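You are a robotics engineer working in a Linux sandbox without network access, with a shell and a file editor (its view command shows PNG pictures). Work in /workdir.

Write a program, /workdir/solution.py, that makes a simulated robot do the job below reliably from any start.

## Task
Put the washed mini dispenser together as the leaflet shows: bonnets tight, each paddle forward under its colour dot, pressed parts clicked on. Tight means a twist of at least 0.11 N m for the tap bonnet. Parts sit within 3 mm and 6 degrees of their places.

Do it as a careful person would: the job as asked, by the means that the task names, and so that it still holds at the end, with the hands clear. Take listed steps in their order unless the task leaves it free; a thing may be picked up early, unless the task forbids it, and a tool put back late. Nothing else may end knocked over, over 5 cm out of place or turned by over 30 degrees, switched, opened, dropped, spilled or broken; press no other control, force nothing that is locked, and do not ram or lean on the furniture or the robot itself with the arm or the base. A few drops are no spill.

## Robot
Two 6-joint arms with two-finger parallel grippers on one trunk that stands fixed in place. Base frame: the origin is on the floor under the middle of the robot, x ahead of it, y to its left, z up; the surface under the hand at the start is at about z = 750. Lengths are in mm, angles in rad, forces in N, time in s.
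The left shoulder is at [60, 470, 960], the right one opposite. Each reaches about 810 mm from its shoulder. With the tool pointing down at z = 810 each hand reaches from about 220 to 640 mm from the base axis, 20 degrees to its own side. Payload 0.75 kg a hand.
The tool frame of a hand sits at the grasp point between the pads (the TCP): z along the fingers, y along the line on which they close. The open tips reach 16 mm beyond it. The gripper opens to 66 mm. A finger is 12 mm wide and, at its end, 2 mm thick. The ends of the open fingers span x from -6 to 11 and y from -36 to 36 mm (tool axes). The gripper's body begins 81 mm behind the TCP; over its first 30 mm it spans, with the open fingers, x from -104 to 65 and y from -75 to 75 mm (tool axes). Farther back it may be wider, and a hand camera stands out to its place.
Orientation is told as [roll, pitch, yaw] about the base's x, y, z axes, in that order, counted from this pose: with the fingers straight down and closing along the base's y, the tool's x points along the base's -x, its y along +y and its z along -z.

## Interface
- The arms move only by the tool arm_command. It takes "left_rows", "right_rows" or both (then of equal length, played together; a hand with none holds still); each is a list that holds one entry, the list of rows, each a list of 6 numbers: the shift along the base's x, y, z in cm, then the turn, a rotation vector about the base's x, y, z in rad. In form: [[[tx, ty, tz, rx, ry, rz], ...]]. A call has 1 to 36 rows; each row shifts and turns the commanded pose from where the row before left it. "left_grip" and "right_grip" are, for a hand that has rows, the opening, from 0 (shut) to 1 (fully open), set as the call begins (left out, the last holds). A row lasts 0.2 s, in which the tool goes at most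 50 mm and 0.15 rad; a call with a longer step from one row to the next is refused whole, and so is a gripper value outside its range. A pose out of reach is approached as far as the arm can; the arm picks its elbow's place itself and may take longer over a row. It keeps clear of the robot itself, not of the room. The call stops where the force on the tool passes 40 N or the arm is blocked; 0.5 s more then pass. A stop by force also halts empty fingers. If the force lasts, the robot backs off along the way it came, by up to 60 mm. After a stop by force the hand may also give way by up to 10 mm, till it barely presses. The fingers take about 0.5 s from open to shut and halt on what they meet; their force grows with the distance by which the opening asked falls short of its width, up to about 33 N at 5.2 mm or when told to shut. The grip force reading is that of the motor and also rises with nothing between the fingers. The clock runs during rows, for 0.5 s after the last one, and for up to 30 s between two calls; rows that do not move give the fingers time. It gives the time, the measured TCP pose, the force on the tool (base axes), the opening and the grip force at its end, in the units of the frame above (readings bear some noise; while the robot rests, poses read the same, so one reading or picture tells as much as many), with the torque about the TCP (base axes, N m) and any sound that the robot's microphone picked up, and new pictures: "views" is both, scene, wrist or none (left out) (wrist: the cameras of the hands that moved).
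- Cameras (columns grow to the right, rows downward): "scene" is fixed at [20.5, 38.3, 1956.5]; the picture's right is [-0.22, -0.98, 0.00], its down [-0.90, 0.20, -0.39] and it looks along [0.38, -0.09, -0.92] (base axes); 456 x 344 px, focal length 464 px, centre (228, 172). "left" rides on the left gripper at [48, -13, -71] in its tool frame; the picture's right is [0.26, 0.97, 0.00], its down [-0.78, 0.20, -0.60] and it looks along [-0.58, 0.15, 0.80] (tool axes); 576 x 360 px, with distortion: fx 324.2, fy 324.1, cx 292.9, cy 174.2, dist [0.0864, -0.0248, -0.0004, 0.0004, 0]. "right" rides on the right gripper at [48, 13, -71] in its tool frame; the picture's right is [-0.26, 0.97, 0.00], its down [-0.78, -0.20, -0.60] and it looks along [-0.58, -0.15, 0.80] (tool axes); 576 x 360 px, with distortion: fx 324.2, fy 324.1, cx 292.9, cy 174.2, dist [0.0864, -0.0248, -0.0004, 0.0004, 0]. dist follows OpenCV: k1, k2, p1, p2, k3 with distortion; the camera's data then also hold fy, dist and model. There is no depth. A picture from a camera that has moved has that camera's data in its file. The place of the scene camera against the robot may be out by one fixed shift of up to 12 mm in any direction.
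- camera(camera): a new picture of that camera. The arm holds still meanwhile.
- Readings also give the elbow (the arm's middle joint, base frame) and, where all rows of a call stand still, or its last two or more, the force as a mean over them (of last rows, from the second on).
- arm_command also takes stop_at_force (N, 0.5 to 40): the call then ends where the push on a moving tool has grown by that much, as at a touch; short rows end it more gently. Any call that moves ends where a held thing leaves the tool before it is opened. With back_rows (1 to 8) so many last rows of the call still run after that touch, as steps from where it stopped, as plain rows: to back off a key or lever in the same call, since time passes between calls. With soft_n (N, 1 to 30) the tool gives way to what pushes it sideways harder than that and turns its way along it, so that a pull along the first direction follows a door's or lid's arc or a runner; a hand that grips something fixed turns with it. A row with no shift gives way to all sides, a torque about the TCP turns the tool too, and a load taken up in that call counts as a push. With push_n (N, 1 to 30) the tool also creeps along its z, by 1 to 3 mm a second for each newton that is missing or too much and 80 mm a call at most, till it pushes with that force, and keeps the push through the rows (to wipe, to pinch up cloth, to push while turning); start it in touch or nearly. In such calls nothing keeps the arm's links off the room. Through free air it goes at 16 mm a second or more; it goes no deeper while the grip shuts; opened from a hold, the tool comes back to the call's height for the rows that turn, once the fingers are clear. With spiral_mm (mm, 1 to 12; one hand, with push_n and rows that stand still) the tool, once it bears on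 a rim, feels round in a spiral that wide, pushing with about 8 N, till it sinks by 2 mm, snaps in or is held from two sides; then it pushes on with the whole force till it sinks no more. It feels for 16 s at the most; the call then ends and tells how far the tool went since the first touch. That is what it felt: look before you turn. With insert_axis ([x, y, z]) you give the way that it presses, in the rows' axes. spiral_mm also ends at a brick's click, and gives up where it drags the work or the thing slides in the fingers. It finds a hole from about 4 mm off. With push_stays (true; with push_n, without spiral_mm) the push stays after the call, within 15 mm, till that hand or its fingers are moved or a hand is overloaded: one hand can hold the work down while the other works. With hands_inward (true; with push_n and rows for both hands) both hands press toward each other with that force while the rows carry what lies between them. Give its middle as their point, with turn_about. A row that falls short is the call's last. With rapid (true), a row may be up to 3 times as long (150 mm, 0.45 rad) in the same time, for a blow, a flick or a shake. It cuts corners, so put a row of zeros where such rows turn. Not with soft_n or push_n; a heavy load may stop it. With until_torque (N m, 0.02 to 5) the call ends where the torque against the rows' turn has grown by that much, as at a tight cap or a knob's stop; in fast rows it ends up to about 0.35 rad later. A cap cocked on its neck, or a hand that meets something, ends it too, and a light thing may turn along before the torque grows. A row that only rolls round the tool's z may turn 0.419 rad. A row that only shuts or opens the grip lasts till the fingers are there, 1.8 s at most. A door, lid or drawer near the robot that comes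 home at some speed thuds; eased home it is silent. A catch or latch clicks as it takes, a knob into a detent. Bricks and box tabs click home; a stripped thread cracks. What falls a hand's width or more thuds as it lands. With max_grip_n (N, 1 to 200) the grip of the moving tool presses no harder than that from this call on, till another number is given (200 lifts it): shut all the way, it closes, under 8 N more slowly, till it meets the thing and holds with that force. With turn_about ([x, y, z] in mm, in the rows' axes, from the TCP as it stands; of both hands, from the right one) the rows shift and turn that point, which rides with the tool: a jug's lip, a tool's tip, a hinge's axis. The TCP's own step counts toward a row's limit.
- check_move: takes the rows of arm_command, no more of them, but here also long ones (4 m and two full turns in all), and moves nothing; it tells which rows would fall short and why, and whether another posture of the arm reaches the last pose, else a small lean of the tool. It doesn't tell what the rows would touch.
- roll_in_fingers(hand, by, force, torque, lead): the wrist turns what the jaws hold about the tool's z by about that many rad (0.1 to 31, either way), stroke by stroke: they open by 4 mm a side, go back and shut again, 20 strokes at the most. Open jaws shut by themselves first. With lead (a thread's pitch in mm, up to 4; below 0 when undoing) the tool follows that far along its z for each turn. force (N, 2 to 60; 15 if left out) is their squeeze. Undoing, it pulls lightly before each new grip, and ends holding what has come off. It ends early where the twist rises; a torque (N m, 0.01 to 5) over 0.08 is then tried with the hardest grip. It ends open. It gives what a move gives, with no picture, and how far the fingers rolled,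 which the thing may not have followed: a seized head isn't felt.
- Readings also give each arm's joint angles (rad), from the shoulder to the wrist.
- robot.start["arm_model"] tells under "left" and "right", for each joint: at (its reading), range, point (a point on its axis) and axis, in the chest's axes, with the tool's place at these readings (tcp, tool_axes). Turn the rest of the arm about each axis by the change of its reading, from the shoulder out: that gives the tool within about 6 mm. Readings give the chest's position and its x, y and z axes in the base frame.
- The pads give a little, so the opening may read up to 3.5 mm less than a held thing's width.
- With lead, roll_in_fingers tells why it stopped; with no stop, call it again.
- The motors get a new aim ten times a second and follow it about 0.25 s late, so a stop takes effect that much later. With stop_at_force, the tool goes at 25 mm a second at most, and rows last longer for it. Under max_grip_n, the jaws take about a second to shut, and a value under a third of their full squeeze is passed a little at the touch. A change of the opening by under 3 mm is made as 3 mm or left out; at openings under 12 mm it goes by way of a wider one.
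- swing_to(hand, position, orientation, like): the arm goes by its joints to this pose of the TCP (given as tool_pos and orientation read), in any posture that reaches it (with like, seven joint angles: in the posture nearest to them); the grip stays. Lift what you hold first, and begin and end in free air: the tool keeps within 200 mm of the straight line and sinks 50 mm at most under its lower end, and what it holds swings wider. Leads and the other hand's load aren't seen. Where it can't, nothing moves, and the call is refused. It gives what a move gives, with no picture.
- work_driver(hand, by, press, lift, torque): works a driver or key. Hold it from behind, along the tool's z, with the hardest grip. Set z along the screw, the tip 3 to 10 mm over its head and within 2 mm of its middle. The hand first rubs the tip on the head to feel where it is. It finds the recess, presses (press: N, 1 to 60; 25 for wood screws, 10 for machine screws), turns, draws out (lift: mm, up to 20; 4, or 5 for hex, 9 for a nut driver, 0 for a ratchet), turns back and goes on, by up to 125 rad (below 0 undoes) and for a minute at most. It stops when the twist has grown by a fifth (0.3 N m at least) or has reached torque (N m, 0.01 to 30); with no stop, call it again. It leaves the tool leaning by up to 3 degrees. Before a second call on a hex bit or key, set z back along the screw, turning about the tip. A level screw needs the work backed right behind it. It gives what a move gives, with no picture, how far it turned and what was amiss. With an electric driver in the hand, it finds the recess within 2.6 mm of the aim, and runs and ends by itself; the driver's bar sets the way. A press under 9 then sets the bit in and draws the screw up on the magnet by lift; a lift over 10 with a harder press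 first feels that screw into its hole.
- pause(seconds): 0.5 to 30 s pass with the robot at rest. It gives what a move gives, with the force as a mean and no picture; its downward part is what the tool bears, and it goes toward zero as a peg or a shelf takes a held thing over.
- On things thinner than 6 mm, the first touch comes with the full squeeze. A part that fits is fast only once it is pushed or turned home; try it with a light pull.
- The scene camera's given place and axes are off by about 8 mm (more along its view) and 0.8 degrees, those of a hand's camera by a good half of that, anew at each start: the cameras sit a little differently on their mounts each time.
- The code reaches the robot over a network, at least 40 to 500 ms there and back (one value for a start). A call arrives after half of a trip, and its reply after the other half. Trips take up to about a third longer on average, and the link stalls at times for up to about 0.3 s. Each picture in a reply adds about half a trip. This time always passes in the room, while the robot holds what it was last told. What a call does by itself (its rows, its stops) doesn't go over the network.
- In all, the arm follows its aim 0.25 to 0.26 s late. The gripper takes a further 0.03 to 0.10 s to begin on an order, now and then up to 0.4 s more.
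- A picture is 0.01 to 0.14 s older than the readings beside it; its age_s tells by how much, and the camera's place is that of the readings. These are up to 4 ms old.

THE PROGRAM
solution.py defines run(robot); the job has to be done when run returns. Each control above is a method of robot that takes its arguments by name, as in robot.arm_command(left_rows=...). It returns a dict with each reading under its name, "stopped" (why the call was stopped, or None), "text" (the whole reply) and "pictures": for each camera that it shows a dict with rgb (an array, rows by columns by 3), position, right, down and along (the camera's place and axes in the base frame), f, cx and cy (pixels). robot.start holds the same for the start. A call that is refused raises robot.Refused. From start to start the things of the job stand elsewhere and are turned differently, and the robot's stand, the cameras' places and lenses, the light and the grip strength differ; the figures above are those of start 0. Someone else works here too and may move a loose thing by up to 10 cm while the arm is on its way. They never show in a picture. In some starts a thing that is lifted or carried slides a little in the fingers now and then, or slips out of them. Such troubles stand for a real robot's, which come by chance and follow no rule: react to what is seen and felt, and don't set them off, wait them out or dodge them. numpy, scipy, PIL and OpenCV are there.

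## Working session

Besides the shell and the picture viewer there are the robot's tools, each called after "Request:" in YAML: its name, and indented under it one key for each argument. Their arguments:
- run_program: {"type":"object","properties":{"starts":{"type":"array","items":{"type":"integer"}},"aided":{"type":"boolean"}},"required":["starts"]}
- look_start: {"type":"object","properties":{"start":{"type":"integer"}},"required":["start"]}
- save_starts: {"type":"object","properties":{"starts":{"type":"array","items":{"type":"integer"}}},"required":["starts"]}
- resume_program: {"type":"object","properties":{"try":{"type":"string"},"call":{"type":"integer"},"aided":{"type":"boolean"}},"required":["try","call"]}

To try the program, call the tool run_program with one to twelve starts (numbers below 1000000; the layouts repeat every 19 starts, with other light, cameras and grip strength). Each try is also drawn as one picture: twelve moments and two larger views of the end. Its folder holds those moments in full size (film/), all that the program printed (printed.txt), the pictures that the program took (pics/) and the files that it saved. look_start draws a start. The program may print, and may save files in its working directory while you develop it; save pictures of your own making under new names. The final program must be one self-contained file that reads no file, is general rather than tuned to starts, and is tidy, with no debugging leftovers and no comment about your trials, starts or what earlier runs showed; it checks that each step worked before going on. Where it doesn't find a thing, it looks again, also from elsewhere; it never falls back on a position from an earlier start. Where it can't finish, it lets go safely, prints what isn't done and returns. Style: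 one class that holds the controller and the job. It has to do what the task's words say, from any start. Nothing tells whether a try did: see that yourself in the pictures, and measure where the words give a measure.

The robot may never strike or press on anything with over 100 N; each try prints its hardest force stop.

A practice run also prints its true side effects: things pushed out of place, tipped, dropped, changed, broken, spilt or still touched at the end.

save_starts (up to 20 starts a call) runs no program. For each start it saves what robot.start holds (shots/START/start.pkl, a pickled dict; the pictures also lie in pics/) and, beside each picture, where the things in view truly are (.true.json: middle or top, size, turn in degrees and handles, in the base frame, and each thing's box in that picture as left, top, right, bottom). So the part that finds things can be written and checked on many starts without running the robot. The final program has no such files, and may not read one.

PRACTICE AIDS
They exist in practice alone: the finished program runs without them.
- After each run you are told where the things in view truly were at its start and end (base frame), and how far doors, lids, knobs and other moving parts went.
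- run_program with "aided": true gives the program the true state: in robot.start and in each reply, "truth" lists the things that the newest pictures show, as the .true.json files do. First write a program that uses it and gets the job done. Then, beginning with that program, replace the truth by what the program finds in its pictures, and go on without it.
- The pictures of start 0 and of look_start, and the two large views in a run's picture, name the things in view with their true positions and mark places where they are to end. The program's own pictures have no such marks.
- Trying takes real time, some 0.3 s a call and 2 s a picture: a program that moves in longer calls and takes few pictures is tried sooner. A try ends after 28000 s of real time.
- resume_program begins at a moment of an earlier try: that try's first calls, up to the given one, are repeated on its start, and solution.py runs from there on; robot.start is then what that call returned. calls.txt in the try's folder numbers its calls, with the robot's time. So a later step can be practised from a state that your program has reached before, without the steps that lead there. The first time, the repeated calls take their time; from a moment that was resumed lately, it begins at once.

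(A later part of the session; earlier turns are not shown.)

```bash
cd /workdir; cat src/a_geo.py src/b_mod.py
```

```text
"""Puts the washed mini dispenser together as its leaflet shows.

Lengths are in mm, angles in rad, forces in N. A pose is a 4 x 4 matrix; a step between two poses is a shift
and a rotation vector. The hand cameras match the outlines of simple models of all things. One Kalman filter
holds where the things are, how they sit in the fingers, and how far the arms and cameras are from their readings.
"""
from itertools import product
from types import SimpleNamespace as Record

import cv2
import numpy as np
from numpy.linalg import inv, norm
from scipy.sparse.csgraph import dijkstra
from scipy.spatial import cKDTree
from scipy.spatial.transform import Rotation

DEG = np.pi / 180
UP = np.array([0.0, 0.0, 1.0])
TABLE = 750.0
TRAY_FLOOR = 754.0


# ---------------------------------------------------------------- poses and kinematics

SHOULDER = {"left": np.array([60.0, 470.0, 960.0]), "right": np.array([60.0, -470.0, 960.0])}
UPPER_ARM, ELBOW_SET, FOREARM, HAND = np.hypot(60, 300), np.arctan2(60, 300), 300.0, 200.0
JOINT_LOW = np.array([-2.9, -1.7, 0.42, -2.9, 0.3, -2.95])
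JOINT_HIGH = np.array([2.9, 1.17, 2.9, 2.9, 2.15, 2.95])
WORK_LOW, WORK_HIGH = np.array([[-2.8, -1.6, 0.44, -0.95, 0.42, -2.2], [2.8, 1.15, 2.8, 0.95, 2.13, 2.2]])  # for fine work
SLIP = np.array([2.5, 3.5, 5, 3, 3.5, 3.5]) * 1e-3  # how unevenly each joint follows its command
AIM_DOUBT = np.array([2, 2, 2, 0.006, 0.006, 0.004])
FINE = [1, 0, 4]  # the three joints that shift the tool by a few centimetres most evenly
STIFFNESS = np.array([145, 235, 300, 80, 150, 60]) * 1e3  # N mm for each rad


def frame(position=(0, 0, 0), turn=(0, 0, 0)):
    pose = np.eye(4)
    pose[:3, :3], pose[:3, 3] = cv2.Rodrigues(np.array(turn, float))[0], position
    return pose


def spun(angle):
    return frame(turn=(0, 0, angle))


def raised(pose, height):
    return frame((0, 0, height)) @ pose


def nudged(pose, step):
    """The pose shifted, and turned about its own origin."""
    result = frame(pose[:3, 3] + step[:3], step[3:])
    result[:3, :3] = result[:3, :3] @ pose[:3, :3]
    return result


def step_to(start, end):
    return np.r_[end[:3, 3] - start[:3, 3], Rotation.from_matrix(end[:3, :3] @ start[:3, :3].T).as_rotvec()]


def carried(pose, points):
    return np.asarray(points, float) @ pose[..., :3, :3].swapaxes(-1, -2) + (
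        pose[:3, 3] if pose.ndim == 2 else pose[:, None, :3, 3])


def unit(vectors):
    return vectors / (norm(vectors, axis=-1, keepdims=True) + 1e-12)


def heading(vector):
    return np.arctan2(vector[1], vector[0])


def slopes(function, at, step=1e-5):
    """Jacobian by differences."""
    value = function(at)
    return np.stack([(function(at + change) - value) / step for change in np.eye(len(at)) * step], -1)


def forward(joints):
    """Tool poses and elbows, from the shoulder, for one row of joint angles or many."""
    q = np.atleast_2d(joints)
    elbow = Rotation.from_euler("ZY", np.c_[q[:, 0], q[:, 1] + ELBOW_SET]).apply(UPPER_ARM * UP)
    forearm = Rotation.from_euler("ZY", np.c_[q[:, 0], q[:, 1] + q[:, 2]])
    tool = np.tile(np.eye(4), (len(q), 1, 1))
    tool[:, :3, :3] = (forearm * Rotation.from_euler("ZYZ", q[:, 3:])).as_matrix()
    tool[:, :3, 3] = elbow + forearm.apply(FOREARM * UP) + HAND * tool[:, :3, 2]
    return (tool, elbow) if np.ndim(joints) == 2 else (tool[0], elbow[0])


def inverse(tools):
    """Joint angles, elbow up, for one tool pose or many; a stretched arm where they are out of reach."""
    tool = np.reshape(tools, (-1, 4, 4))
    x, y, z = (tool[:, :3, 3] - HAND * tool[:, :3, 2]).T
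    bend = np.arccos(np.clip((x * x + y * y + z * z - UPPER_ARM ** 2 - FOREARM ** 2) / (2 * UPPER_ARM * FOREARM), -1, 1))
    lean = np.arctan2(np.hypot(x, y), z) - np.arctan2(FOREARM * np.sin(bend), UPPER_ARM + FOREARM * np.cos(bend))
    forearm = Rotation.from_euler("ZY", np.c_[np.arctan2(y, x), lean + bend]).as_matrix()
    w = forearm.swapaxes(1, 2) @ tool[:, :3, :3]
    q = np.c_[np.arctan2(y, x), lean - ELBOW_SET, bend + ELBOW_SET, np.arctan2(w[:, 1, 2], w[:, 0, 2]),
              np.arccos(np.clip(w[:, 2, 2], -1, 1)), np.arctan2(w[:, 2, 1], -w[:, 2, 0])]
    return q if np.ndim(tools) == 3 else q[0]


def command(joints, trend=0.0):
    """The command that brings the joints to these angles against their weight and, turning that way, their friction."""
    fore = FOREARM * np.sin(joints[1] + joints[2])
    reach = UPPER_ARM * np.sin(joints[1] + ELBOW_SET) + fore
    sag = [0, 0.057 * reach - 3, 0.02 * fore, 0, 10 * np.sin(joints[1] + joints[2] + joints[4]), 0]
    return joints + (trend * np.array([2.6, 4.4 + 0.033 * reach, 7.8, 2.2, 3.5, 2.2]) - sag) / 1000


def tool_axes(azimuth, lean):
    """Fingers down, but leaning so that they point a little toward the azimuth; the camera trails behind."""
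    return spun(azimuth) @ frame(turn=(0, np.pi - lean, 0))


# ---------------------------------------------------------------- models

def ring(radius, z, long=0.0, wide=0.0, sides=32):
    """A level circle, or a rectangle with round corners whose straight parts span +-long and +-wide."""
    angle = (np.arange(sides) + 0.5) * 2 * np.pi / sides
    c, s = np.cos(angle), np.sin(angle)
    radius = max(radius, 0.02) * (1 + (np.pi / sides) ** 2 / 3)
    return np.c_[radius * c + long * np.sign(c), radius * s + wide * np.sign(s), np.full(sides, float(z))]


def loft(rings, pose=np.eye(4), marks=None, contour=True):
    """The skin over a run of rings: from the bottom outward, up the outside, and in again at the top.

    marks numbers the rings that show as edges (by default, those where the skin bends sharply); contour tells
    whether the solid's outline shows, too.
    """
    here = carried(pose, rings)
    along = np.roll(here, -1, 1)
    normal = unit(np.cross(along[1:] - here[:-1], here[1:] - along[:-1]))
    faces = np.concatenate([np.stack([here[:-1], along[:-1], along[1:]], 2),
                            np.stack([here[:-1], along[1:], here[1:]], 2)]).reshape(-1, 3, 3)
    rounds = np.stack([here[1:-1], along[1:-1], normal[1:], normal[:-1]], 2)
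    seams = np.stack([here[:-1], here[1:], np.roll(normal, 1, 1), normal], 2)
    edges = np.concatenate([rounds, seams]).reshape(-1, 4, 3)
    sharp = (edges[:, 2] * edges[:, 3]).sum(1) < 0.8
    if marks is not None:
        sharp = np.isin(np.arange(len(edges)) // here.shape[1] + 1, marks)
    keep = (sharp | contour) & (norm(edges[:, 1] - edges[:, 0], axis=1) > 0.05)
    area = norm(np.cross(faces[:, 1] - faces[:, 0], faces[:, 2] - faces[:, 0]), axis=1)
    return Record(faces=faces[area > 0.1], edges=edges[keep], sharp=sharp[keep])


def lathe(profile, at=(0, 0, 0), turn=(0, 0, 0), sides=32, **shown):
    """A solid of revolution, or a rounded box, from the arguments of its rings."""
    return loft([ring(*row, sides=sides) for row in profile], frame(at, turn), **shown)


def block(low, high, **shown):
    (x, y, z), middle = np.subtract(high, low) / 2, np.add(high, low) / 2
    return lathe([(0, -z), (0, -z, x, y), (0, z, x, y), (0, z)], middle, sides=4, **shown)


def surface(faces, spacing):
    """Points all over these triangles, about this far apart."""
    area = norm(np.cross(faces[:, 1] - faces[:, 0], faces[:, 2] - faces[:, 0]), axis=1) / 2
    random, count = np.random.default_rng(0), int(8 * area.sum() / spacing ** 2)
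    points = np.einsum("ni,nij->nj", random.dirichlet([1, 1, 1], count),
                       faces[random.choice(len(faces), count, p=area / area.sum())])
    points = np.vstack([faces.reshape(-1, 3), points])
    return points[np.unique(np.round(points / spacing), axis=0, return_index=True)[1]]


def model(*solids, spacing=3.0):
    shape = Record(**{key: np.concatenate([vars(solid)[key] for solid in solids]) for key in vars(solids[0])})
    shape.points = surface(shape.faces, spacing)
    shape.low, shape.high = shape.points.min(0), shape.points.max(0)
    return shape


def finger(width, side, grown=0.0):
    """One finger in the tool's frame, with the jaws this far apart."""
    tip = np.array([[-1, 0, 15.7], [8.8, 0, 15.7], [8.8, 2.1, 15.7], [-1, 2.1, 15.7]])
    root = np.array([[-29, 7.6, -62], [20, 7.6, -62], [24.5, 35.5, -62], [-29, 35.5, -62]])
    back = root - [0, 0, 19]
    rings = np.array([np.tile(back.mean(0), (4, 1)), back, root, tip, np.tile(tip.mean(0), (4, 1))])
    rings = (rings + grown * np.array([[-1, -1, 1], [1, -1, 1], [1, 1, 1], [-1, 1, 1]]) + [0, width / 2, 0]) * [1, side, 1]
    return loft(rings[:, ::side])


def finger_edges(width):
    """The edges of the fingers that stand out against the room, as a model."""
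    lines = np.array([[[-1.5, 0.14, 14.3], [-17, 4.36, -28.6]], [[0.5, 0, 15.7], [7.3, 0, 15.7]],
                      [[9.1, 2.7, 14.3], [14.9, 15.1, -14.6]]]) + [0, width / 2, 0]
    lines = np.concatenate([lines, lines * [1, -1, 1]])
    edges = np.concatenate([lines, np.tile([0.0, 0.0, -1.0], (6, 2, 1))], 1)
    return Record(faces=np.zeros((0, 3, 3)), edges=edges, sharp=np.ones(6, bool))


FACING = (0, -np.pi / 2, 0)  # turns a solid's axis toward the front of the dispenser
TANK = np.array([39.5, 0.0, 229.0])
PEG = np.array([39.5, 0.0, 164.5])
BOSS = np.array([99.0, -75.7, 238.8])
TAPS = {"red": np.array([-90.8, 48.15, 167.9]), "blue": np.array([-90.8, -48.15, 167.9])}
DOTS = {colour: np.array([-45.0, tap[1], 206.2]) for colour, tap in TAPS.items()}
UNSEEN = {"marks": (), "contour": False}


def line(start, end, normal):
    """A lone edge that shows from one side."""
    return Record(faces=np.zeros((0, 3, 3)), edges=np.array([[start, end, normal, normal]], float), sharp=np.ones(1, bool))


def dispenser_model():
    """Its origin is on the table under its middle; x runs from its front to its back."""
    solids = [
        lathe([(0, 0), (24, 0, 60, 76), (24, 223, 60, 76), (17, 229, 61, 76), (61.8, 229), (61.8, 160), (54, 152),
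               (6.2, 152), (6.2, PEG[2]), (0, PEG[2])], TANK * [1, 1, 0], sides=64, marks=(4,), contour=False),
        lathe([(0, -9), (4.4, -9), (4.4, 0), (0, 0)], BOSS, **UNSEEN),
        block((-125.5, -83, 0), (-44, 83, 7), **UNSEEN), block((-60, -86, 0), (-44, 86, 30), **UNSEEN)]
    for tap, dot in zip(TAPS.values(), DOTS.values()):
        side = np.sign(tap[1])
        solids += [
            lathe([(0, -52), (4.5, -52), (6, -39), (13.1, -35), (13.1, 0), (9.6, 0), (9.6, -18), (0, -18)], tap,
                  marks=(5,), contour=False),
            lathe([(0, 0), (15, 0), (15, 3), (9, 3), (9, 36), (0, 36)], (-44, tap[1], 142), FACING, **UNSEEN),
            lathe([(0, -0.3), (6.95, -0.3), (6.95, 0), (0, 0)], dot, FACING, marks=(2,), contour=False),
            block((-123, side * 79.7 - 3, 0), (-60, side * 79.7 + 3, 16), **UNSEEN)]
    return model(*solids, spacing=4.0)


def surroundings_model():
    """Room to keep out of, behind the trays, in the dispenser's frame."""
    leaning = [[(135, y, 0), (290, y, 0), (290, y, 280), (275, y, 280)] for y in (-120, -620)]
    return model(loft(np.array(leaning), **UNSEEN), block((235, -120, 0), (245, 620, 450), **UNSEEN), spacing=12.0)


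def paddle_model():
    """The hub stands on the origin and the blade slopes down along -x."""
    half = np.array([(-8.5, 6.75), (-25.1, 13.4), (-42.3, 13.2), (-46.2, 10.5), (-48, 6.3)])
    rim = np.r_[half, half[::-1] * [1, -1]]
    top = np.c_[rim, 20.5 + 0.308 * rim[:, 0]]
    low = top - 2.5 * UP
    blade = loft(np.array([np.tile(low.mean(0), (10, 1)), low, top, np.tile(top.mean(0), (10, 1))]), marks=())
    return model(lathe([(0, 0.2), (8.9, 0.2), (8.9, 17.7), (6.7, 19.9), (0, 19.9)], marks=()), blade, spacing=2.0)


def kind(shape, tint, probes, hold, width, turns=0, floor=0.0, squash=1.0, grain=1e-4):
    """A kind of part.

    tint is its colour, as the logs of red and blue over green; probes are points where that and its grain show.
    hold is the point that the fingertips pinch, and width how thick the part is there. turns tells how many times it looks the
    same in a full turn (0 for round ones), floor how high it lies over a tray, and squash how a grip flattens it.
    """
    edges = shape.edges * ([[1, squash, 1]] * 2 + [[squash, 1, squash]] * 2)
    pinched = Record(**{**vars(shape), "faces": shape.faces * [1, squash, 1], "edges": edges})
    return Record(shape=shape, pinched=pinched, tint=np.array(tint), probes=np.array(probes, float), hold=np.array(hold, float),
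                  width=width, turns=turns, floor=floor, grain=grain)


def upright(*heights):
    return [(0, 0, z) for z in heights]


KINDS = {
    "baffle": kind(
        model(lathe([(0, 17.4), (47.6, 17.4), (47.6, 19.8), (9, 19.8), (9, 34), (8, 35), (0, 35)], sides=48, marks=(3, 5)),
              lathe([(0, 0), (43, 0), (43, 17.4), (0, 17.4)], **UNSEEN)),
        (-0.5, 0.42), ring(36, 20, sides=8), (0, 0, 28.5), 18.0, floor=-1.0),
    "collar": kind(
        model(lathe([(0, 0.5), (32.5, 0.5), (58, 30), (58, 39.6), (77.8, 39.6), (77.8, 41.9), (74.6, 47.1), (59.8, 47.9),
                     (56.2, 44.3), (55.3, 31), (30.9, 4.2), (9.8, 4.2), (9.8, 21.2), (0, 21.2)], sides=48, marks=(7, 9, 10, 12))),
        (0, 0), np.r_[ring(67, 47, sides=8), upright(21)], (0, 0, 15), 19.6),
    "spike": kind(
        model(lathe([(0, 0.5), (13.5, 0.5), (13.5, 15.9), (12.2, 16.9), (8.55, 16.9), (8.55, 27), (7.45, 33), (4.8, 37.5),
                     (2.5, 39), (0, 39)], marks=(2, 3, 4)), spacing=2.0),
        (0.04, -0.15), upright(8, 15, 22, 30), (0, 0, 24), 17.1),
    "filter": kind(
        model(lathe([(0, 0.2), (10, 0.2), (10, 18.5), (8.5, 19.6), (6.55, 19.9), (0, 19.9)], marks=(4,)), spacing=2.0),
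        (-0.52, -0.46), ring(8, 3, sides=6), (0, 0, 14), 20.0),
    "pan": kind(
        model(lathe([(0, 1), (6, 1, 21.4, 67.6), (7.5, 3, 21.4, 67.6), (7.5, 23.6, 21.4, 67.6), (4.75, 23.6, 21.4, 67.6),
                     (4.75, 4, 21.4, 67.6), (0, 4)], sides=16, marks=(4,)),
              *[line((-23, side * 65.5, 18.5), (23, side * 65.5, 18.5), (0, -side, 0.1)) for side in (1, -1)]),
        (0, 0), ring(0, 15, 14, 58, sides=4).tolist() + upright(15), (27.5, 0, 15), 2.8, turns=2),
    "grille": kind(
        model(block((-24.3, -70.2, 0.5), (24.3, 70.2, 3.8), marks=()), block((-20.4, -3.7, 3.8), (20.4, 3.7, 13.5), marks=(2,))),
        (-0.03, 0.05), ring(0, 3, 22, 50, sides=4).tolist() + upright(10), (-14, 0, 10), 7.4, turns=2, floor=8.0),
    "plunger": kind(
        model(lathe([(0, 1), (8.1, 1), (8.9, 2), (8.9, 13.5), (8.1, 14.3), (3, 14.3), (3, 51.3), (2.3, 52), (0, 52)], marks=(5,)),
              spacing=2.0),
        (0.11, -0.42), upright(2, 4, 6), (0, 0, 42), 6.0, squash=0.7),
    "spring": kind(
        model(lathe([(0, 0), (6.2, 0), (6.2, 17), (4.8, 17), (4.8, 1), (0, 1)], marks=()), spacing=2.0),
        (-0.07, -0.02), np.r_[ring(4, 4, sides=4), ring(4, 13, sides=4)], (0, 0, 13), 13.0, grain=0.09),
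    "bonnet": kind(
        model(lathe([(0, 0.4), (16.5, 0.4), (16.5, 24.7), (15.3, 26), (3.8, 26), (3.8, 10), (0, 10)], marks=(2, 4)), spacing=2.0),
        (0, 0), np.r_[ring(10, 26, sides=4), upright(5)], (0, 0, 17), 33.0),
    "red paddle": kind(paddle_model(), (0.8, 0.09), [(0, 0, 15), (-20, 0, 13), (-40, 7, 7), (-40, -7, 7)], (0, 0, 13.5), 17.8, 1),
    "blue paddle": kind(paddle_model(), (-0.36, 0.52), [(0, 0, 15), (-20, 0, 13), (-40, 7, 7), (-40, -7, 7)], (0, 0, 13.5), 17.8, 1),
}


PINCH = np.array([3.5, 0.0, 13.0])  # where the fingertips meet a part, in the tool's frame
HEEL, TOE = np.array([7.0, 0.0, 15.7]), np.array([-1.0, 0.0, 15.7])  # where shut, leaning fingers press down and ahead
THREAD, PITCH = 6.0, 2.0  # how far a bonnet goes down its thread, and how far in a turn
PUSHES = (6, 13, 18, 22, 26, 30)
SQUEEZE = {"spring": 8, "bonnet": 20}
LEANS = np.array([0, 8, 15, 21, 25, 28, 31, 34, 38, 45]) * DEG


# Views of the dispenser (spot, distance, slope, swing), and spots round it where its parts lie
VIEWS = {"right": [((-30, 0, 200), 250, 55, 15), ((-70, 0, 170), 220, 30, -45), ((-70, 0, 170), 220, 45, 15),
                   ((-70, 0, 150), 230, 60, -30)],
         "left": [((-30, 0, 200), 280, 40, 0), ((-70, 0, 170), 240, 30, 35), ((-70, 0, 170), 250, 50, -10)]}
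SPOTS = {"right": [(20, -290, 10), (-120, -230, 10), (-120, -370, 10), (-60, -300, 10), (20, -200, 10), (20, -390, 10),
                   (-170, -60, 0), (-170, 50, 0), (-60, -480, 0), (-180, -300, 0)],
         "left": [(-100, 270, 10), (-60, 390, 10), (50, 420, 10), (50, 270, 10), (-130, 400, 10), (120, 330, 10),
                  (-30, 500, 0), (-30, 180, 0), (-180, 200, 0)]}
TANK_REACH = 640.0  # how far from its shoulder the hand can work down in the tank


def opening(part):
    """How wide the fingers go down round a part."""
    return max(part.kind.width + 15, 24)


def hand_points(width, camera):
    """Points on the fingers and on the rest of the hand, in the tool's frame, and the gap that each has to keep."""
    fingers = FINGER_POINTS + [0, width / 2, 0]
    points = np.vstack([fingers, fingers * [1, -1, 1], PALM_POINTS, carried(camera, CAMERA_POINTS)])
    return points, np.interp(points[:, 2], [-80, -10], [4.0, 1.5])


FINGER_POINTS = np.vstack([surface(finger(0, 1).faces, 7.0), [p for p in surface(finger(0, 1).faces, 3.0) if p[2] > -8]])
PALM_POINTS = model(block((-20, -75, -108), (28, 75, -81)), block((-104, -25, -140), (-20, 25, -84)),
                    block((-35, -28, -215), (25, 28, -108)), spacing=10.0).points
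CAMERA_POINTS = model(block((-8, -8, -17), (8, 8, 0)), spacing=6.0).points
```

```bash
cd /workdir; cat src/c_vis.py src/d_est.py
```

```text
# ---------------------------------------------------------------- pictures

CONTRAST = np.array([[0.33, 0.33, 0.33], [1.0, -1.0, 0.0], [-0.4, -0.4, 0.8]], np.float32)


def prepare(picture):
    """A picture with what the matching needs: smooth colours, their tint and grain, and how they change at two scales."""
    rgb = picture["rgb"].astype(np.float32)
    view = Record(rgb=rgb, smooth=cv2.GaussianBlur(rgb, (0, 0), 0.6), dist=np.array(picture["dist"], float),
                  focal=np.array([picture["f"], picture["fy"]]), centre=np.array([picture["cx"], picture["cy"]]),
                  free=np.zeros(rgb.shape[:2], np.uint8), changes={})
    view.free[3:-3, 3:-3] = 1
    logs = np.log(view.smooth + 10)
    view.tint = logs[..., [0, 2]] - logs[..., [1]]
    view.grain = cv2.GaussianBlur(np.abs(logs - cv2.GaussianBlur(logs, (0, 0), 2.0)).mean(2), (0, 0), 1.5)
    for blur in (1.2, 2.5):
        colours = cv2.GaussianBlur(np.log(rgb + 15), (0, 0), blur) @ CONTRAST.T
        dy, dx = np.gradient(colours * 2.5 * blur, axis=(0, 1))
        view.changes[blur] = np.dstack([(dx * dx - dy * dy).sum(2), 2 * (dx * dy).sum(2)])
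    return view


def project(view, points):
    """Pixels of points given in the camera's frame."""
    flat = points[..., :2] / np.maximum(points[..., 2:], 1.0)
    r2 = np.minimum((flat ** 2).sum(-1, keepdims=True), 2.0)
    return flat * (1 + view.dist[0] * r2 + view.dist[1] * r2 * r2) * view.focal + view.centre


def sight(view, pixel):
    """The direction, in the camera's frame, that a pixel sees."""
    flat = (np.asarray(pixel, float) - view.centre) / view.focal
    for _ in range(5):
        flat = flat + (pixel - project(view, np.r_[flat, 1.0])) / view.focal
    return unit(np.r_[flat, 1.0])


def lookup(image, pixels):
    column = np.clip(pixels[..., 0] + 0.5, 0, image.shape[1] - 1).astype(int)
    return image[np.clip(pixels[..., 1] + 0.5, 0, image.shape[0] - 1).astype(int), column]


def hidden(points, faces, slack=1.2):
    """Which points lie behind one of the triangles; all in the camera's frame."""
    if not len(points):
        return np.zeros(0, bool)
    faces = faces[(np.linalg.det(faces) < -1e-3) & (faces[:, :, 2].max(1) > 1)]
    flat, corners = points[:, :2] / points[:, 2:], faces[:, :, :2] / np.maximum(faces[:, :, 2:], 1e-3)
    faces = faces[((corners.max(1) > flat.min(0)) & (corners.min(1) < flat.max(0))).all(1)]
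    shares = inv(faces.swapaxes(1, 2)).astype(np.float32) @ points.T.astype(np.float32)
    return ((shares.min(1) > -1e-5) & (shares.sum(1) > 1 + slack / norm(points, axis=1))).any(0)


def outline(view, shape, pose, blockers=(), count=300, spacing=3.0, masked=True):
    """Points on the edges of a model that should show, and their directions; pose and result in the camera's frame."""
    start, end, before, after = shape.edges.swapaxes(0, 1)
    toward = inv(pose)[:3, 3] - start
    first, second = (toward * before).sum(1) > 0, (toward * after).sum(1) > 0
    convex = (np.cross(before, after) * (end - start)).sum(1) > 0
    shown = np.where(first == second, first & shape.sharp, convex)
    start, end = carried(pose, start[shown]), carried(pose, end[shown])
    ahead = (start[:, 2] > 20) & (end[:, 2] > 20)
    start, end = start[ahead], end[ahead]
    length = np.r_[0, np.cumsum(np.minimum(norm(project(view, end) - project(view, start), axis=1), 300))]
    spacing = max(spacing, length[-1] / count / 2)
    where = np.interp(np.arange(spacing / 2, length[-1], spacing), length, np.arange(len(length)))
    index = where.astype(int)
    points = start[index] + (where - index)[:, None] * (end - start)[index]
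    keep = lookup(view.free, project(view, points)) >= masked
    keep[keep] = ~hidden(points[keep], np.concatenate([carried(pose, shape.faces), *blockers]))
    return points[keep], unit(end - start)[index][keep]


def across(view, points, directions):
    """Pixels of edge points, and the directions across the edge there."""
    pixels = project(view, points)
    along = unit(project(view, points + 0.1 * directions) - pixels)
    return pixels, along[:, ::-1] * [-1, 1]


def edginess(view, pixels, normals, blur):
    """From 0 to 1, how clearly the picture has an edge of that direction at those pixels."""
    doubled = np.c_[normals[:, 0] ** 2 - normals[:, 1] ** 2, 2 * normals[:, 0] * normals[:, 1]].astype(np.float32)
    change = lookup(view.changes[blur], pixels)
    size = np.sqrt(np.hypot(change[..., 0], change[..., 1])) + 1e-6
    agreement = np.maximum((change * doubled).sum(-1) / size ** 2, 0)
    return np.where(lookup(view.free, pixels) > 0, agreement ** 2 * size / (size + 0.12), 0.12)


def edges_across(view, pixels, normals, reach):
    """For every half pixel along each normal: where exactly an edge lies there, and its contrast, which is 0 for none."""
    steps = np.arange(-reach - 1, reach + 1.01, 0.5)
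    sideways = normals[:, None, None, ::-1] * [-1, 1] * np.array([-1.0, 0.0, 1.0])[:, None]
    line = pixels[:, None] + steps[:, None] * normals[:, None]
    grid = (line[:, :, None] + sideways).reshape(len(pixels), -1, 2).astype(np.float32)
    colours = cv2.remap(view.smooth, grid, None, cv2.INTER_CUBIC).reshape(len(pixels), -1, 3, 3).mean(2)
    contrast = norm((colours[:, 2:] - colours[:, :-2]) @ CONTRAST.T, axis=2) / (colours.mean((1, 2)) + 15)[:, None]
    low, middle, high = contrast[:, :-2], contrast[:, 1:-1], contrast[:, 2:]
    peak = (middle >= low) & (middle >= high) & (lookup(view.free, line[:, 2:-2]) > 0)
    fine = 0.25 * (low - high) / np.minimum(low - 2 * middle + high, -1e-9)
    return steps[2:-2] + np.clip(fine, -0.5, 0.5), middle * peak


def pixel_slopes(view, points, pose):
    """How the pixels of a model's points move with a step of its pose."""
    by_point = np.stack([(project(view, points + 0.01 * axis) - project(view, points)) / 0.01 for axis in np.eye(3)], -1)
    return np.concatenate([by_point, np.cross((points - pose[:3, 3])[:, None], by_point)], -1)


def refine(view, shape, guess, doubt, blockers, step, reach, rivals=0):
    """Draws a model's outline onto the edges within reach of it; see match.

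    Rivals start some pixels off, in case it lies on the wrong one of two close edges.
    """
    pose, prior = nudged(guess, step), inv(doubt)
    points, directions = outline(view, shape, pose, blockers)
    if len(points) < 12:
        return None
    pixels, normals = across(view, points, directions)
    gaps, contrasts = edges_across(view, pixels, normals, reach + 6 * bool(rivals))
    rows = np.einsum("ni,nij->nj", normals, pixel_slopes(view, points, pose))
    scatter = np.linalg.cholesky(inv(prior / 3 + rows.T @ rows / len(rows) / 1.2 ** 2))
    tries = step + np.r_[np.zeros((1, 6)), np.random.default_rng(0).normal(size=(rivals, 6))] @ scatter.T
    targets, each = gaps + (rows @ step)[:, None], np.arange(len(rows))
    for _ in range(4 if rivals else 1):
        off = (targets - (tries @ rows.T)[..., None]) / (0.7 * reach)
        nearest = (np.log(contrasts + 1e-30) - off ** 2).argmax(2)
        target, contrast = targets[each, nearest], contrasts[each, nearest]
        trust = contrast ** 2 / (contrast ** 2 + 0.04 ** 2) * min(1.0, 60 / len(points)) / 0.6 ** 2
        for _ in range(4):
            weighted = rows.T * (trust / (1 + ((target - tries @ rows.T) / (0.3 * reach)) ** 2))[:, None]
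            covers = inv(prior + weighted @ rows)
            tries = (covers @ (weighted @ target[..., None]))[..., 0]
    share = np.mean((np.abs(target - tries @ rows.T) < 1.0) & (contrast > 0.02), axis=1)
    surprise = np.sqrt((tries @ prior * tries).sum(1))
    merit = share - 0.008 * surprise ** 2
    best = merit.argmax()
    return Record(step=tries[best], cover=covers[best], count=len(rows), share=share[best], surprise=surprise[best], merit=merit[best])


def match(view, shape, guess, doubt, blockers=()):
    """Fits a model to the picture, from a guess of its pose in the camera's frame and that guess's covariance.

    Gives the step from the guess, its covariance, and the share of the outline that the picture bears out.
    """
    step, random, root = np.zeros(6), np.random.default_rng(0), np.linalg.cholesky(doubt)
    points, directions = outline(view, shape, guess, blockers, count=150)
    if len(points) < 12:
        return None
    pixels, normals = across(view, points, directions)
    moves = pixel_slopes(view, points, guess) @ root
    spread, tries = np.sqrt(np.median((moves ** 2).sum((1, 2)))), np.zeros((1, 6))
    for width in (w for w in (1.3, 0.5, 0.25, 0.12, 0.06) if w * spread > 0.7):
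        tries = np.vstack([tries, tries[random.integers(len(tries), size=1500)] + width * random.normal(size=(1500, 6))])
        places = pixels + (tries @ moves.reshape(-1, 6).T).reshape(len(tries), -1, 2)
        merit = edginess(view, places, normals, 2.5 if width * spread > 3 else 1.2).mean(1)
        tries = tries[np.argsort(0.004 * (tries ** 2).sum(1) - merit)[:12]]
        step = root @ tries[0]
    fits = [Record(step=step)]
    for reach, rivals in ((4.0, 0), (3.0, 0), (2.0, 0), (1.5, 0), (2.0, 80), (2.0, 0), (1.5, 0)):
        if rivals and not 0.4 < fits[-1].share < 0.9:
            break
        fits.append(refine(view, shape, guess, doubt, blockers, fits[-1].step, reach, rivals))
        if fits[-1] is None:
            return None
    return fits[-1] if fits[-1].merit > fits[4].merit + 0.02 else fits[4]


# ---------------------------------------------------------------- the controller and the job

ARM_DOUBT = np.r_[np.array([1.2, 0.7, 0.5, 2.5, 1.8, 2.2]) * DEG, 7, 7, 3]
WOBBLE = np.r_[[0.5] * 3, [0.12 * DEG] * 3]  # what the arm's error model leaves over; it changes with the posture
MOUNT_DOUBT = np.r_[[4.0] * 3, [0.5 * DEG] * 3]


def doubts(xy, z, tilt, yaw):
    return np.array([xy, xy, z, tilt * DEG, tilt * DEG, yaw * DEG])


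class Assembler:
    def __init__(self, robot):
        self.robot, self.reply, self.clicked = robot, robot.start, False
        self.state, self.cover, self.things = np.zeros(0), np.zeros((0, 0)), []
        self.left, self.right = self.add_arm("left"), self.add_arm("right")
        self.dispenser = self.add_thing("dispenser", dispenser_model())
        self.surroundings = self.add_thing("surroundings", surroundings_model())
        names = [*KINDS, "plunger", "spring", "bonnet"]
        self.parts = [self.add_thing(name, KINDS[name].shape, KINDS[name]) for name in sorted(names, key=names.index)]
        self.spare = self.add_unknowns(doubts(0.1, 0.1, 0.05, 0.05))

    # ------------------------------------------------------------ the filter

    def add_unknowns(self, doubt):
        index = len(self.state) + np.arange(len(doubt))
        self.state, self.cover = np.pad(self.state, (0, len(doubt))), np.pad(self.cover, (0, len(doubt)))
        self.cover[index, index] = np.square(doubt)
        return index

    def add_arm(self, name):
        arm = Record(number=name, name=name, parent=None, anchor=None, index=self.add_unknowns(np.r_[ARM_DOUBT, 3, 3, 3, WOBBLE[3:]]),
                     joints=self.read_joints(name), width=self.reply[name + "_gripper_width"])
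        self.state[arm.index[8]] = -4.0  # the arms hang a little lower than they read
        arm.white = np.zeros(2)
        self.restart(arm, 1.0)
        picture = self.reply["pictures"][name]
        axes = Rotation.from_matrix(np.array([picture["right"], picture["down"], picture["along"]]).T).as_rotvec()
        arm.camera = Record(parent=arm, index=self.add_unknowns(MOUNT_DOUBT),
                            anchor=inv(forward(arm.joints)[0]) @ frame(picture["position"] - SHOULDER[name], axes))
        return arm

    def add_thing(self, name, shape, kind=None):
        thing = Record(number=len(self.things), name=name, shape=shape, kind=kind, parent=None, anchor=None, hint=None,
                       index=self.add_unknowns(np.ones(6)))
        self.things.append(thing)
        return thing

    def other(self, arm):
        return self.left if arm is self.right else self.right

    def read_joints(self, name):
        """The six angles that move; those of the left arm are read as in a mirror."""
        return np.delete(self.reply[name + "_joint angles"], 2) * ([-1, 1, 1, -1, 1, -1] if name == "left" else 1)

    def put(self, thing, pose, doubt, parent=None):
        """Starts a thing's estimate anew, at a pose in its parent's frame."""
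        thing.anchor, thing.parent = pose, parent
        self.state[thing.index] = self.cover[thing.index] = self.cover[:, thing.index] = 0
        self.loosen(thing, doubt)

    def loosen(self, thing, doubt):
        self.cover[thing.index, thing.index] += np.square(doubt)

    def note_joints(self, arm, joints):
        """Takes a new reading; the farther the arm went, the less is known of its wobble."""
        went, index = norm(joints - arm.joints), arm.index[9:]
        kept = np.exp(-went / 0.5 - min(went / 0.02, 0.15))
        self.state[index] *= kept
        self.cover[index] *= kept
        self.cover[:, index] *= kept
        self.cover[index, index] += (1 - kept ** 2) * WOBBLE ** 2
        arm.joints = joints

    def where(self, thing, state=None):
        """The true pose of an arm's tool, a camera or a thing."""
        own = (self.state if state is None else state)[thing.index]
        if thing.anchor is None:
            return nudged(forward(thing.joints + own[:6])[0], own[9:] + np.r_[SHOULDER[thing.name] + own[6:9], 0, 0, 0])
        pose = nudged(thing.anchor, own)
        return pose if thing.parent is None else self.where(thing.parent, state) @ pose

    def seen_from(self, camera, thing):
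        """A thing's pose in a camera's frame, and how that changes with the filter's state."""
        index, links = set(), [camera, thing]
        for link in links:
            index.update(link.index)
            links += [link.parent] if link.parent else []
        index = sorted(index)

        def relative(values):
            state = self.state.copy()
            state[index] = values
            return inv(self.where(camera, state)) @ self.where(thing, state)

        pose, jacobian = relative(self.state[index]), np.zeros((6, len(self.state)))
        jacobian[:, index] = slopes(lambda values: step_to(pose, relative(values)), self.state[index])
        return pose, jacobian

    def learn(self, view, thing, fitter):
        """Lets the fitter correct a thing's expected pose in a picture, and spreads that over the filter's state."""
        guess, jacobian = self.seen_from(view.arm.camera, thing)
        doubt = jacobian @ self.cover @ jacobian.T + np.diag(doubts(0.03, 0.03, 0.02, 0.02) ** 2)
        fit = fitter(guess, doubt)
        if fit:
            gain = self.cover @ jacobian.T @ inv(doubt)
            change = gain @ fit.step
            self.state += change
            self.state += gain @ step_to(inv(self.where(view.arm.camera)) @ self.where(thing), nudged(guess, fit.step))
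            self.cover += np.diag((0.03 * change) ** 2) - gain @ (doubt - fit.cover) @ gain.T
            self.cover = (self.cover + self.cover.T) / 2
        return fit

    def observe(self, view, thing, least=0.55):
        """The match of a thing where it is expected, or None; with it, its estimate and the arm's get better."""
        def fitter(guess, doubt):
            fit = self.last_fit = match(view, thing.shape, guess, doubt, self.blockers(view, thing))
            return fit if fit and fit.share > least and fit.surprise < 6 else None
        return self.learn(view, thing, fitter)

    def track(self, view, thing, doubt, least=0.55):
        """Whether a thing shows that may have moved by up to about that much."""
        before, best = (self.state, self.cover), (0.0, self.state, self.cover)
        for rank, share in enumerate((0.06, 0.3, 1.0)):
            self.state, self.cover = (values.copy() for values in before)
            self.loosen(thing, share * doubt)
            fit = self.observe(view, thing, least)
            merit = fit.merit - 0.04 * rank if fit else 0
            if merit > best[0]:
                best = merit, self.state, self.cover
            if best[0] > 0.8:
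                break
        merit, self.state, self.cover = best
        return merit > 0

    def blockers(self, view, but):
        if but.parent is view.arm:
            return []
        into = inv(self.where(view.arm.camera))
        return [carried(into @ self.where(thing), thing.shape.faces) for thing in self.things
                if thing not in (but, self.surroundings) and thing.anchor is not None]

    # ------------------------------------------------------------ looking

    def take_view(self, arm):
        view = prepare(self.reply["pictures"][arm.name])
        view.arm = arm
        return view

    def snap(self, arm, grip=None):
        self.send(arm, np.zeros((1, 6)), grip, views="wrist")
        view = self.take_view(arm)
        self.mask_fingers(view)
        return view

    def mask_fingers(self, view):
        into = inv(self.where(view.arm.camera)) @ self.where(view.arm)
        for side in (1, -1):
            corners = carried(into, finger(view.arm.width, side, 0.8).faces).reshape(-1, 3)
            cv2.fillConvexPoly(view.free, cv2.convexHull(project(view, corners[corners[:, 2] > 3]).astype(np.int32)), 0)

    def calibrate_camera(self, view):
        """The fingers in a picture tell how the camera sits on the hand."""
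        fingers = Record(parent=view.arm, anchor=np.eye(4), index=self.spare, shape=finger_edges(view.arm.width))
        return self.observe(view, fingers)
```

```bash
cd /workdir; cat src/e_mov.py
```

```text
    # ------------------------------------------------------------ moving

    def joints_for(self, arm, poses):
        """The joint readings at which the tool truly has this pose, or these."""
        own = self.state[arm.index]
        return inverse(frame(-SHOULDER[arm.name] - own[6:9] - own[9:12]) @ poses) - own[:6]

    def send(self, arm, steps, grip=None, **options):
        """One call of the arm, with its readings taken in."""
        options[arm.name + "_rows"] = [(np.array(steps) * [0.1, 0.1, 0.1, 1, 1, 1]).tolist()]
        if grip is not None:
            options[arm.name + "_grip"] = grip / 66
        self.reply = self.robot.arm_command(**options)
        self.note_joints(arm, self.read_joints(arm.name))
        arm.width = self.reply[arm.name + "_gripper_width"]
        self.clicked = self.clicked or any(sound in self.reply.get("heard", "") for sound in ("snap", "click"))
        if self.reply["stopped"]:
            self.restart(arm, 2.5)
        return not self.reply["stopped"]

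    @staticmethod
    def restart(arm, doubt):
        """The command is now about where the arm is."""
        arm.aim, arm.trend, arm.aim_cover = command(arm.joints), np.zeros(6), np.diag((doubt * AIM_DOUBT) ** 2)

    @staticmethod
    def adapt(arm, trend):
        """Joints that have just slid freely, each its way, tell where the commanded pose truly is."""
        def aim(change):
            return inverse(frame(change[:3]) @ forward(arm.aim)[0] @ frame(turn=change[3:]))

        rows, slid = slopes(aim, np.zeros(6)), trend != 0
        cover = arm.aim_cover + np.diag((0.06 * AIM_DOUBT) ** 2)
        gain = cover @ rows[slid].T @ inv(rows[slid] @ cover @ rows[slid].T + np.diag(SLIP[slid] ** 2))
        arm.aim = aim(gain @ np.clip(command(arm.joints, trend) - arm.aim, -0.06, 0.06)[slid])
        arm.aim_cover = cover - gain @ rows[slid] @ cover

    def drive(self, arm, aims, pace=32.0, rest=2, wait=0, **options):
        """Commands the joints through these rows of angles, easing into the last. False if it was stopped."""
        steps = [np.zeros(6)] * wait
        for first, last in zip([arm.aim, *aims], aims):
            poses = forward(np.linspace(first, last, 9))[0]
            span = 8 * max(norm(step_to(a, b).reshape(2, 3), axis=1) @ [1, 60] for a, b in zip(poses, poses[1:]))
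            count = int(max(span / pace, norm(last - first) / 0.13)) + 1
            shares = np.linspace(0, 1, count + 1)
            if last is aims[-1] and span > 6:
                shares = np.r_[shares[:-1], 1 - np.array([0.4, 0.12, 0]) / count]
            poses = forward(first + shares[:, None] * (last - first))[0]
            steps += [step_to(a, b) for a, b in zip(poses, poses[1:])]
        steps, arm.aim = steps + [np.zeros(6)] * rest, aims[-1]
        return all(self.send(arm, steps[at:at + 36], **options) for at in range(0, len(steps), 36))

    def follow(self, arm, path, force=None, **options):
        """Goes through rows of joint angles, each joint commanded ahead by its friction. False if it was stopped.

        A force tells that the fingertips are in touch, and how they are to push on the way.
        """
        aims, before, went = [], arm.joints, np.zeros(6)
        for joints in path:
            trend = np.where(np.abs(joints - before) > 0.4 * SLIP, np.sign(joints - before), 0)
            push = 0 if force is None else self.leverage(arm, joints, PINCH).T @ force / STIFFNESS
            if (trend != arm.trend)[1:3].any():
                aims.append(command(before, 0.7 * trend) + push)
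            aims.append(command(joints, trend) + push)
            went = np.where(trend == arm.trend, went, 0) + np.abs(joints - before)
            before, arm.trend = joints, trend
        arrived = self.drive(arm, aims, **options)
        if arrived and force is None:
            self.adapt(arm, arm.trend * (went > 3 * SLIP))
        return arrived

    def relax(self, arm):
        """Takes the push off the tool, and leaves it where it is."""
        arm.trend = np.zeros(6)
        return self.drive(arm, [command(arm.joints)], pace=8.0, rest=1)

    def leverage(self, arm, joints, point):
        """How a point of the tool shifts with each joint."""
        return slopes(lambda q: carried(forward(q)[0], point), joints + self.state[arm.index[:6]])

    def above(self, arm, tool, point, height):
        """The joint angles from which steering a point of the tool down that far gives this pose."""
        return self.lifted(arm, self.joints_for(arm, tool), point, height)

    def lifted(self, arm, joints, point, height):
        """These joint angles, with a point of the tool taken straight up by the shoulder and the wrist."""
        joints, count = joints.copy(), int(height / 12) + 1
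        for _ in range(count):
            joints[FINE] += np.linalg.solve(self.leverage(arm, joints, point)[:, FINE], height / count * UP)
        return joints

    def steer(self, arm, point, place, force=None, **options):
        """Aims a point of the tool at a place near by and no higher; in touch, to push with that force there.

        It turns few joints, as each of them sticks and slips by about a millimetre.
        """
        lever, error = self.leverage(arm, arm.joints, point), place - carried(self.where(arm), point)
        for used in ([1, 3, 4], FINE):
            change = np.zeros(6)
            change[used] = np.linalg.solve(lever[:, used], error)
            if change[1] < 1e-3:
                change[1], change[used[1:]] = 0, np.linalg.solve(lever[:2, used[1:]], error[:2])
            if abs(change[3]) < 0.009:
                break
        change = np.clip(change, -0.12, 0.12) * (np.abs(change) > [1e-3, 0, 0, 2.6e-3, 2.6e-3, 0])
        before, trend = arm.joints, np.sign(change)
        trend[1] = 1 if change[1] or force is not None else 0.4
        change[3:5] = trend[3:5] * np.maximum(np.abs(change[3:5]) - 1.7e-3, 2.6e-3)
        aim = command(before + change, trend) + (0 if force is None else lever.T @ force / STIFFNESS)
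        ready = arm.aim.copy()
        ready[1] = min(aim[1], command(before, 0.6)[1])
        aims, arm.trend = [ready, aim] if ready[1] > arm.aim[1] + 0.004 else [aim], trend
        arrived = self.drive(arm, aims, **{"pace": 3.0, **options})
        if arrived and force is None:
            self.adapt(arm, np.sign(arm.joints - before) * (np.abs(arm.joints - before) > 2.5e-3))
        return arrived

    def settle(self, arm, point, place, within=0.65, tries=5):
        """Steers through free air till the point is over the place; gives how far to the side it still is."""
        for attempt in range(tries + 1):
            error = place - carried(self.where(arm), point)
            if (norm(error[:2]) < within and error[2] > -1.5) or attempt == tries or norm(error) > 50:
                return norm(error[:2])
            self.steer(arm, point, place)

    def grip(self, arm, width, **options):
        return self.send(arm, np.zeros((1, 6)), grip=width, **options)

    # ------------------------------------------------------------ planning

    def obstacles(self, arm, but=()):
        """All that the arm has to keep off, as a tree of points."""
        points = [carried(self.where(thing), thing.shape.points) for thing in self.things
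                  if thing.anchor is not None and thing.parent is not arm and thing not in but]
        return cKDTree(np.vstack(points + [carried(self.where(self.other(arm)), PALM_POINTS)]), balanced_tree=False)

    def clearances(self, arm, joints, tree, width, load=None):
        """For each row of joint angles, the room to spare round the arm and its load; negative where out of reach."""
        own = self.state[arm.index]
        base = SHOULDER[arm.name] + own[6:9]
        tools, elbows = forward(joints + own[:6])
        points, gaps = hand_points(width, arm.camera.anchor)
        if load is not None:
            points, gaps = np.vstack([points, load]), np.r_[gaps, np.zeros(len(load))]
        points = carried(tools, points) + base
        wrists = tools[:, :3, 3] - HAND * tools[:, :3, 2]
        forearms = np.linspace(elbows, wrists, 8).swapaxes(0, 1) + base
        trunk = points[..., 0] + np.maximum(points[..., 2] - 800, 0) - np.where(gaps > 0, 198, 170)
        room = np.min([tree.query(points, distance_upper_bound=25)[0], points[..., 2] - TABLE, trunk], axis=0) - gaps
        room = np.minimum(room.min(1), tree.query(forearms, distance_upper_bound=70)[0].min(1) - 50)
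        return np.where(((joints > JOINT_LOW) & (joints < JOINT_HIGH)).all(1), np.minimum(room, 20), -99)

    def load_of(self, arm):
        held = [thing for thing in self.things if thing.parent is arm]
        if held:
            points = held[0].shape.points
            return carried(inv(self.where(arm)) @ self.where(held[0]), points[::len(points) // 500 + 1])

    def route(self, arm, goal):
        """A short and clear way by the joints to these joint angles, and the least room at its corners; or None."""
        tree, load, ends = self.obstacles(arm), self.load_of(arm), np.array([arm.joints, goal])

        def lengths(a, b):
            return norm((a[:, None] - b) * [550, 550, 350, 120, 200, 60], axis=2)

        def room(joints):
            return self.clearances(arm, np.clip(joints, JOINT_LOW + 1e-3, JOINT_HIGH - 1e-3), tree, arm.width, load)

        def lack(joints):
            """By how much the room falls short of a margin, which is less near the ends; infinite where it won't do."""
            there, need = room(joints), np.minimum((spare - 1 + 0.1 * lengths(joints, ends)).min(1), 15)
            return np.where(there >= np.minimum(need - 3, 0.3 * need), np.maximum(need - there, 0), np.inf)

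        spare, corners = room(ends), []
        for joints in ends:
            tool = forward(joints)[0]
            radial = spun(heading(tool[:3, 3]))[:3, :3]
            corners += [inverse(frame(radial @ shift) @ tool) for shift in product((30, -15, -55, -130), (0, 90, -90), (15, 50, 115, 210, 320))]
            corners += [self.lifted(arm, joints, PINCH, height) for height in (20, 45, 90, 140)]
        corners = np.clip(corners, JOINT_LOW + 0.03, JOINT_HIGH - 0.03)
        nodes = np.vstack([ends, corners[(lack(corners) < 7) & (np.abs(corners[:, 3]) < 1.3)]])
        length = lengths(nodes, nodes)
        cost, tested = 1.15 * length + 60, np.zeros(length.shape, bool)
        for _ in range(500):
            way, toward = [0], dijkstra(cost, indices=1, return_predecessors=True)[1]
            if toward[0] < 0:
                break
            while way[-1] != 1:
                way.append(toward[way[-1]])
            legs = [leg for leg in zip(way, way[1:]) if not tested[leg]]
            if not legs:
                self.log('route', _, len(way), round(sum(cost[leg] - length[leg] for leg in zip(way, way[1:]))), spare)
                return list(nodes[way[1:]]), min([20, *room(nodes[way])[1:-1]])
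            a, b = min(legs, key=lambda leg: length[leg])
            steps = np.linspace(nodes[a], nodes[b], int(length[a, b] / 18) + 3)
            short = lack(steps)
            cost[a, b] = cost[b, a] = length[a, b] + 30 + 25 * short.max()
            tested[a, b] = tested[b, a] = True
            if short.max() > 5:  # other legs that pass near the same place are likely no better
                apart = lengths(nodes, steps[short == short.max()])
                detour = (apart[:, None] + apart).min(2) - length
                cost += ~tested * (detour * (detour + 2 * length) < 70 ** 2) * 60
        self.log('route NONE', _, spare)
        return None

    def travel(self, arm, goal, **options):
        way = self.route(arm, goal)
        return way is not None and self.follow(arm, way[0], pace=np.clip(2.2 * way[1], 12, 32), **options)

    def glide(self, arm, goal, **options):
        """Takes the tool to a pose along a straight line."""
        here = self.where(arm)
        step = step_to(here, goal)
        shares = np.linspace(0, 1, int(max(norm(step[:3]) / 20, norm(step[3:]) / 0.1)) + 2)
        path = self.joints_for(arm, np.array([nudged(here, share * step) for share in shares]))
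        return self.follow(arm, np.clip(path[1:] - path[0] + arm.joints, JOINT_LOW - 0.1, JOINT_HIGH + 0.03), **options)

    def viewpoint(self, arm, target, distance, slope, azimuth, low=0.15):
        """The tool pose from which the camera sees the target between the open fingers, low by that share."""
        mount = inv(self.where(arm)) @ self.where(arm.camera)
        ray = mount[:3, :3] @ unit(np.array([0.05 if arm is self.left else -0.05, -low, 1.0]))
        tool = tool_axes(azimuth, 0) @ spun(np.arctan2(ray[1], -ray[0]))
        tool = frame(turn=np.cross(UP, spun(azimuth)[:3, 0]) * (slope - np.arcsin(ray[2]))) @ tool
        tool[:3, 3] = target - tool[:3, :3] @ (mount[:3, 3] + distance * ray)
        return tool

    def look(self, arm, target, distance, slope, swing=0.0, low=0.15):
        """A picture of a place from about that far, that steep, and swung that far from the shoulder's side; or None."""
        azimuth, tree = heading(target - SHOULDER[arm.name]) + swing, self.obstacles(arm)
        changes = sorted(product((0, 25, 50, 90, 140), (0, -8, 8, -16, -26), (0, 15, -15, 35, -35)),
                         key=lambda c: c[0] / 3 + abs(c[1]) + abs(c[2]) / 2)
        poses = [self.viewpoint(arm, target, distance + more, slope + steeper * DEG, azimuth + aside * DEG, low)
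                 for more, steeper, aside in changes]
        for joints in self.joints_for(arm, np.array(poses)):
            if self.clearances(arm, joints[None], tree, arm.width, self.load_of(arm))[0] > 12 and self.travel(arm, joints):
                return self.snap(arm)
        return None

    def park(self, arm):
        joints = self.joints_for(arm, frame((300, 450 * np.sign(SHOULDER[arm.name][1]), 1080)) @ tool_axes(0, 0.2))
        return norm(joints - arm.joints) < 0.2 or self.travel(arm, joints)
```

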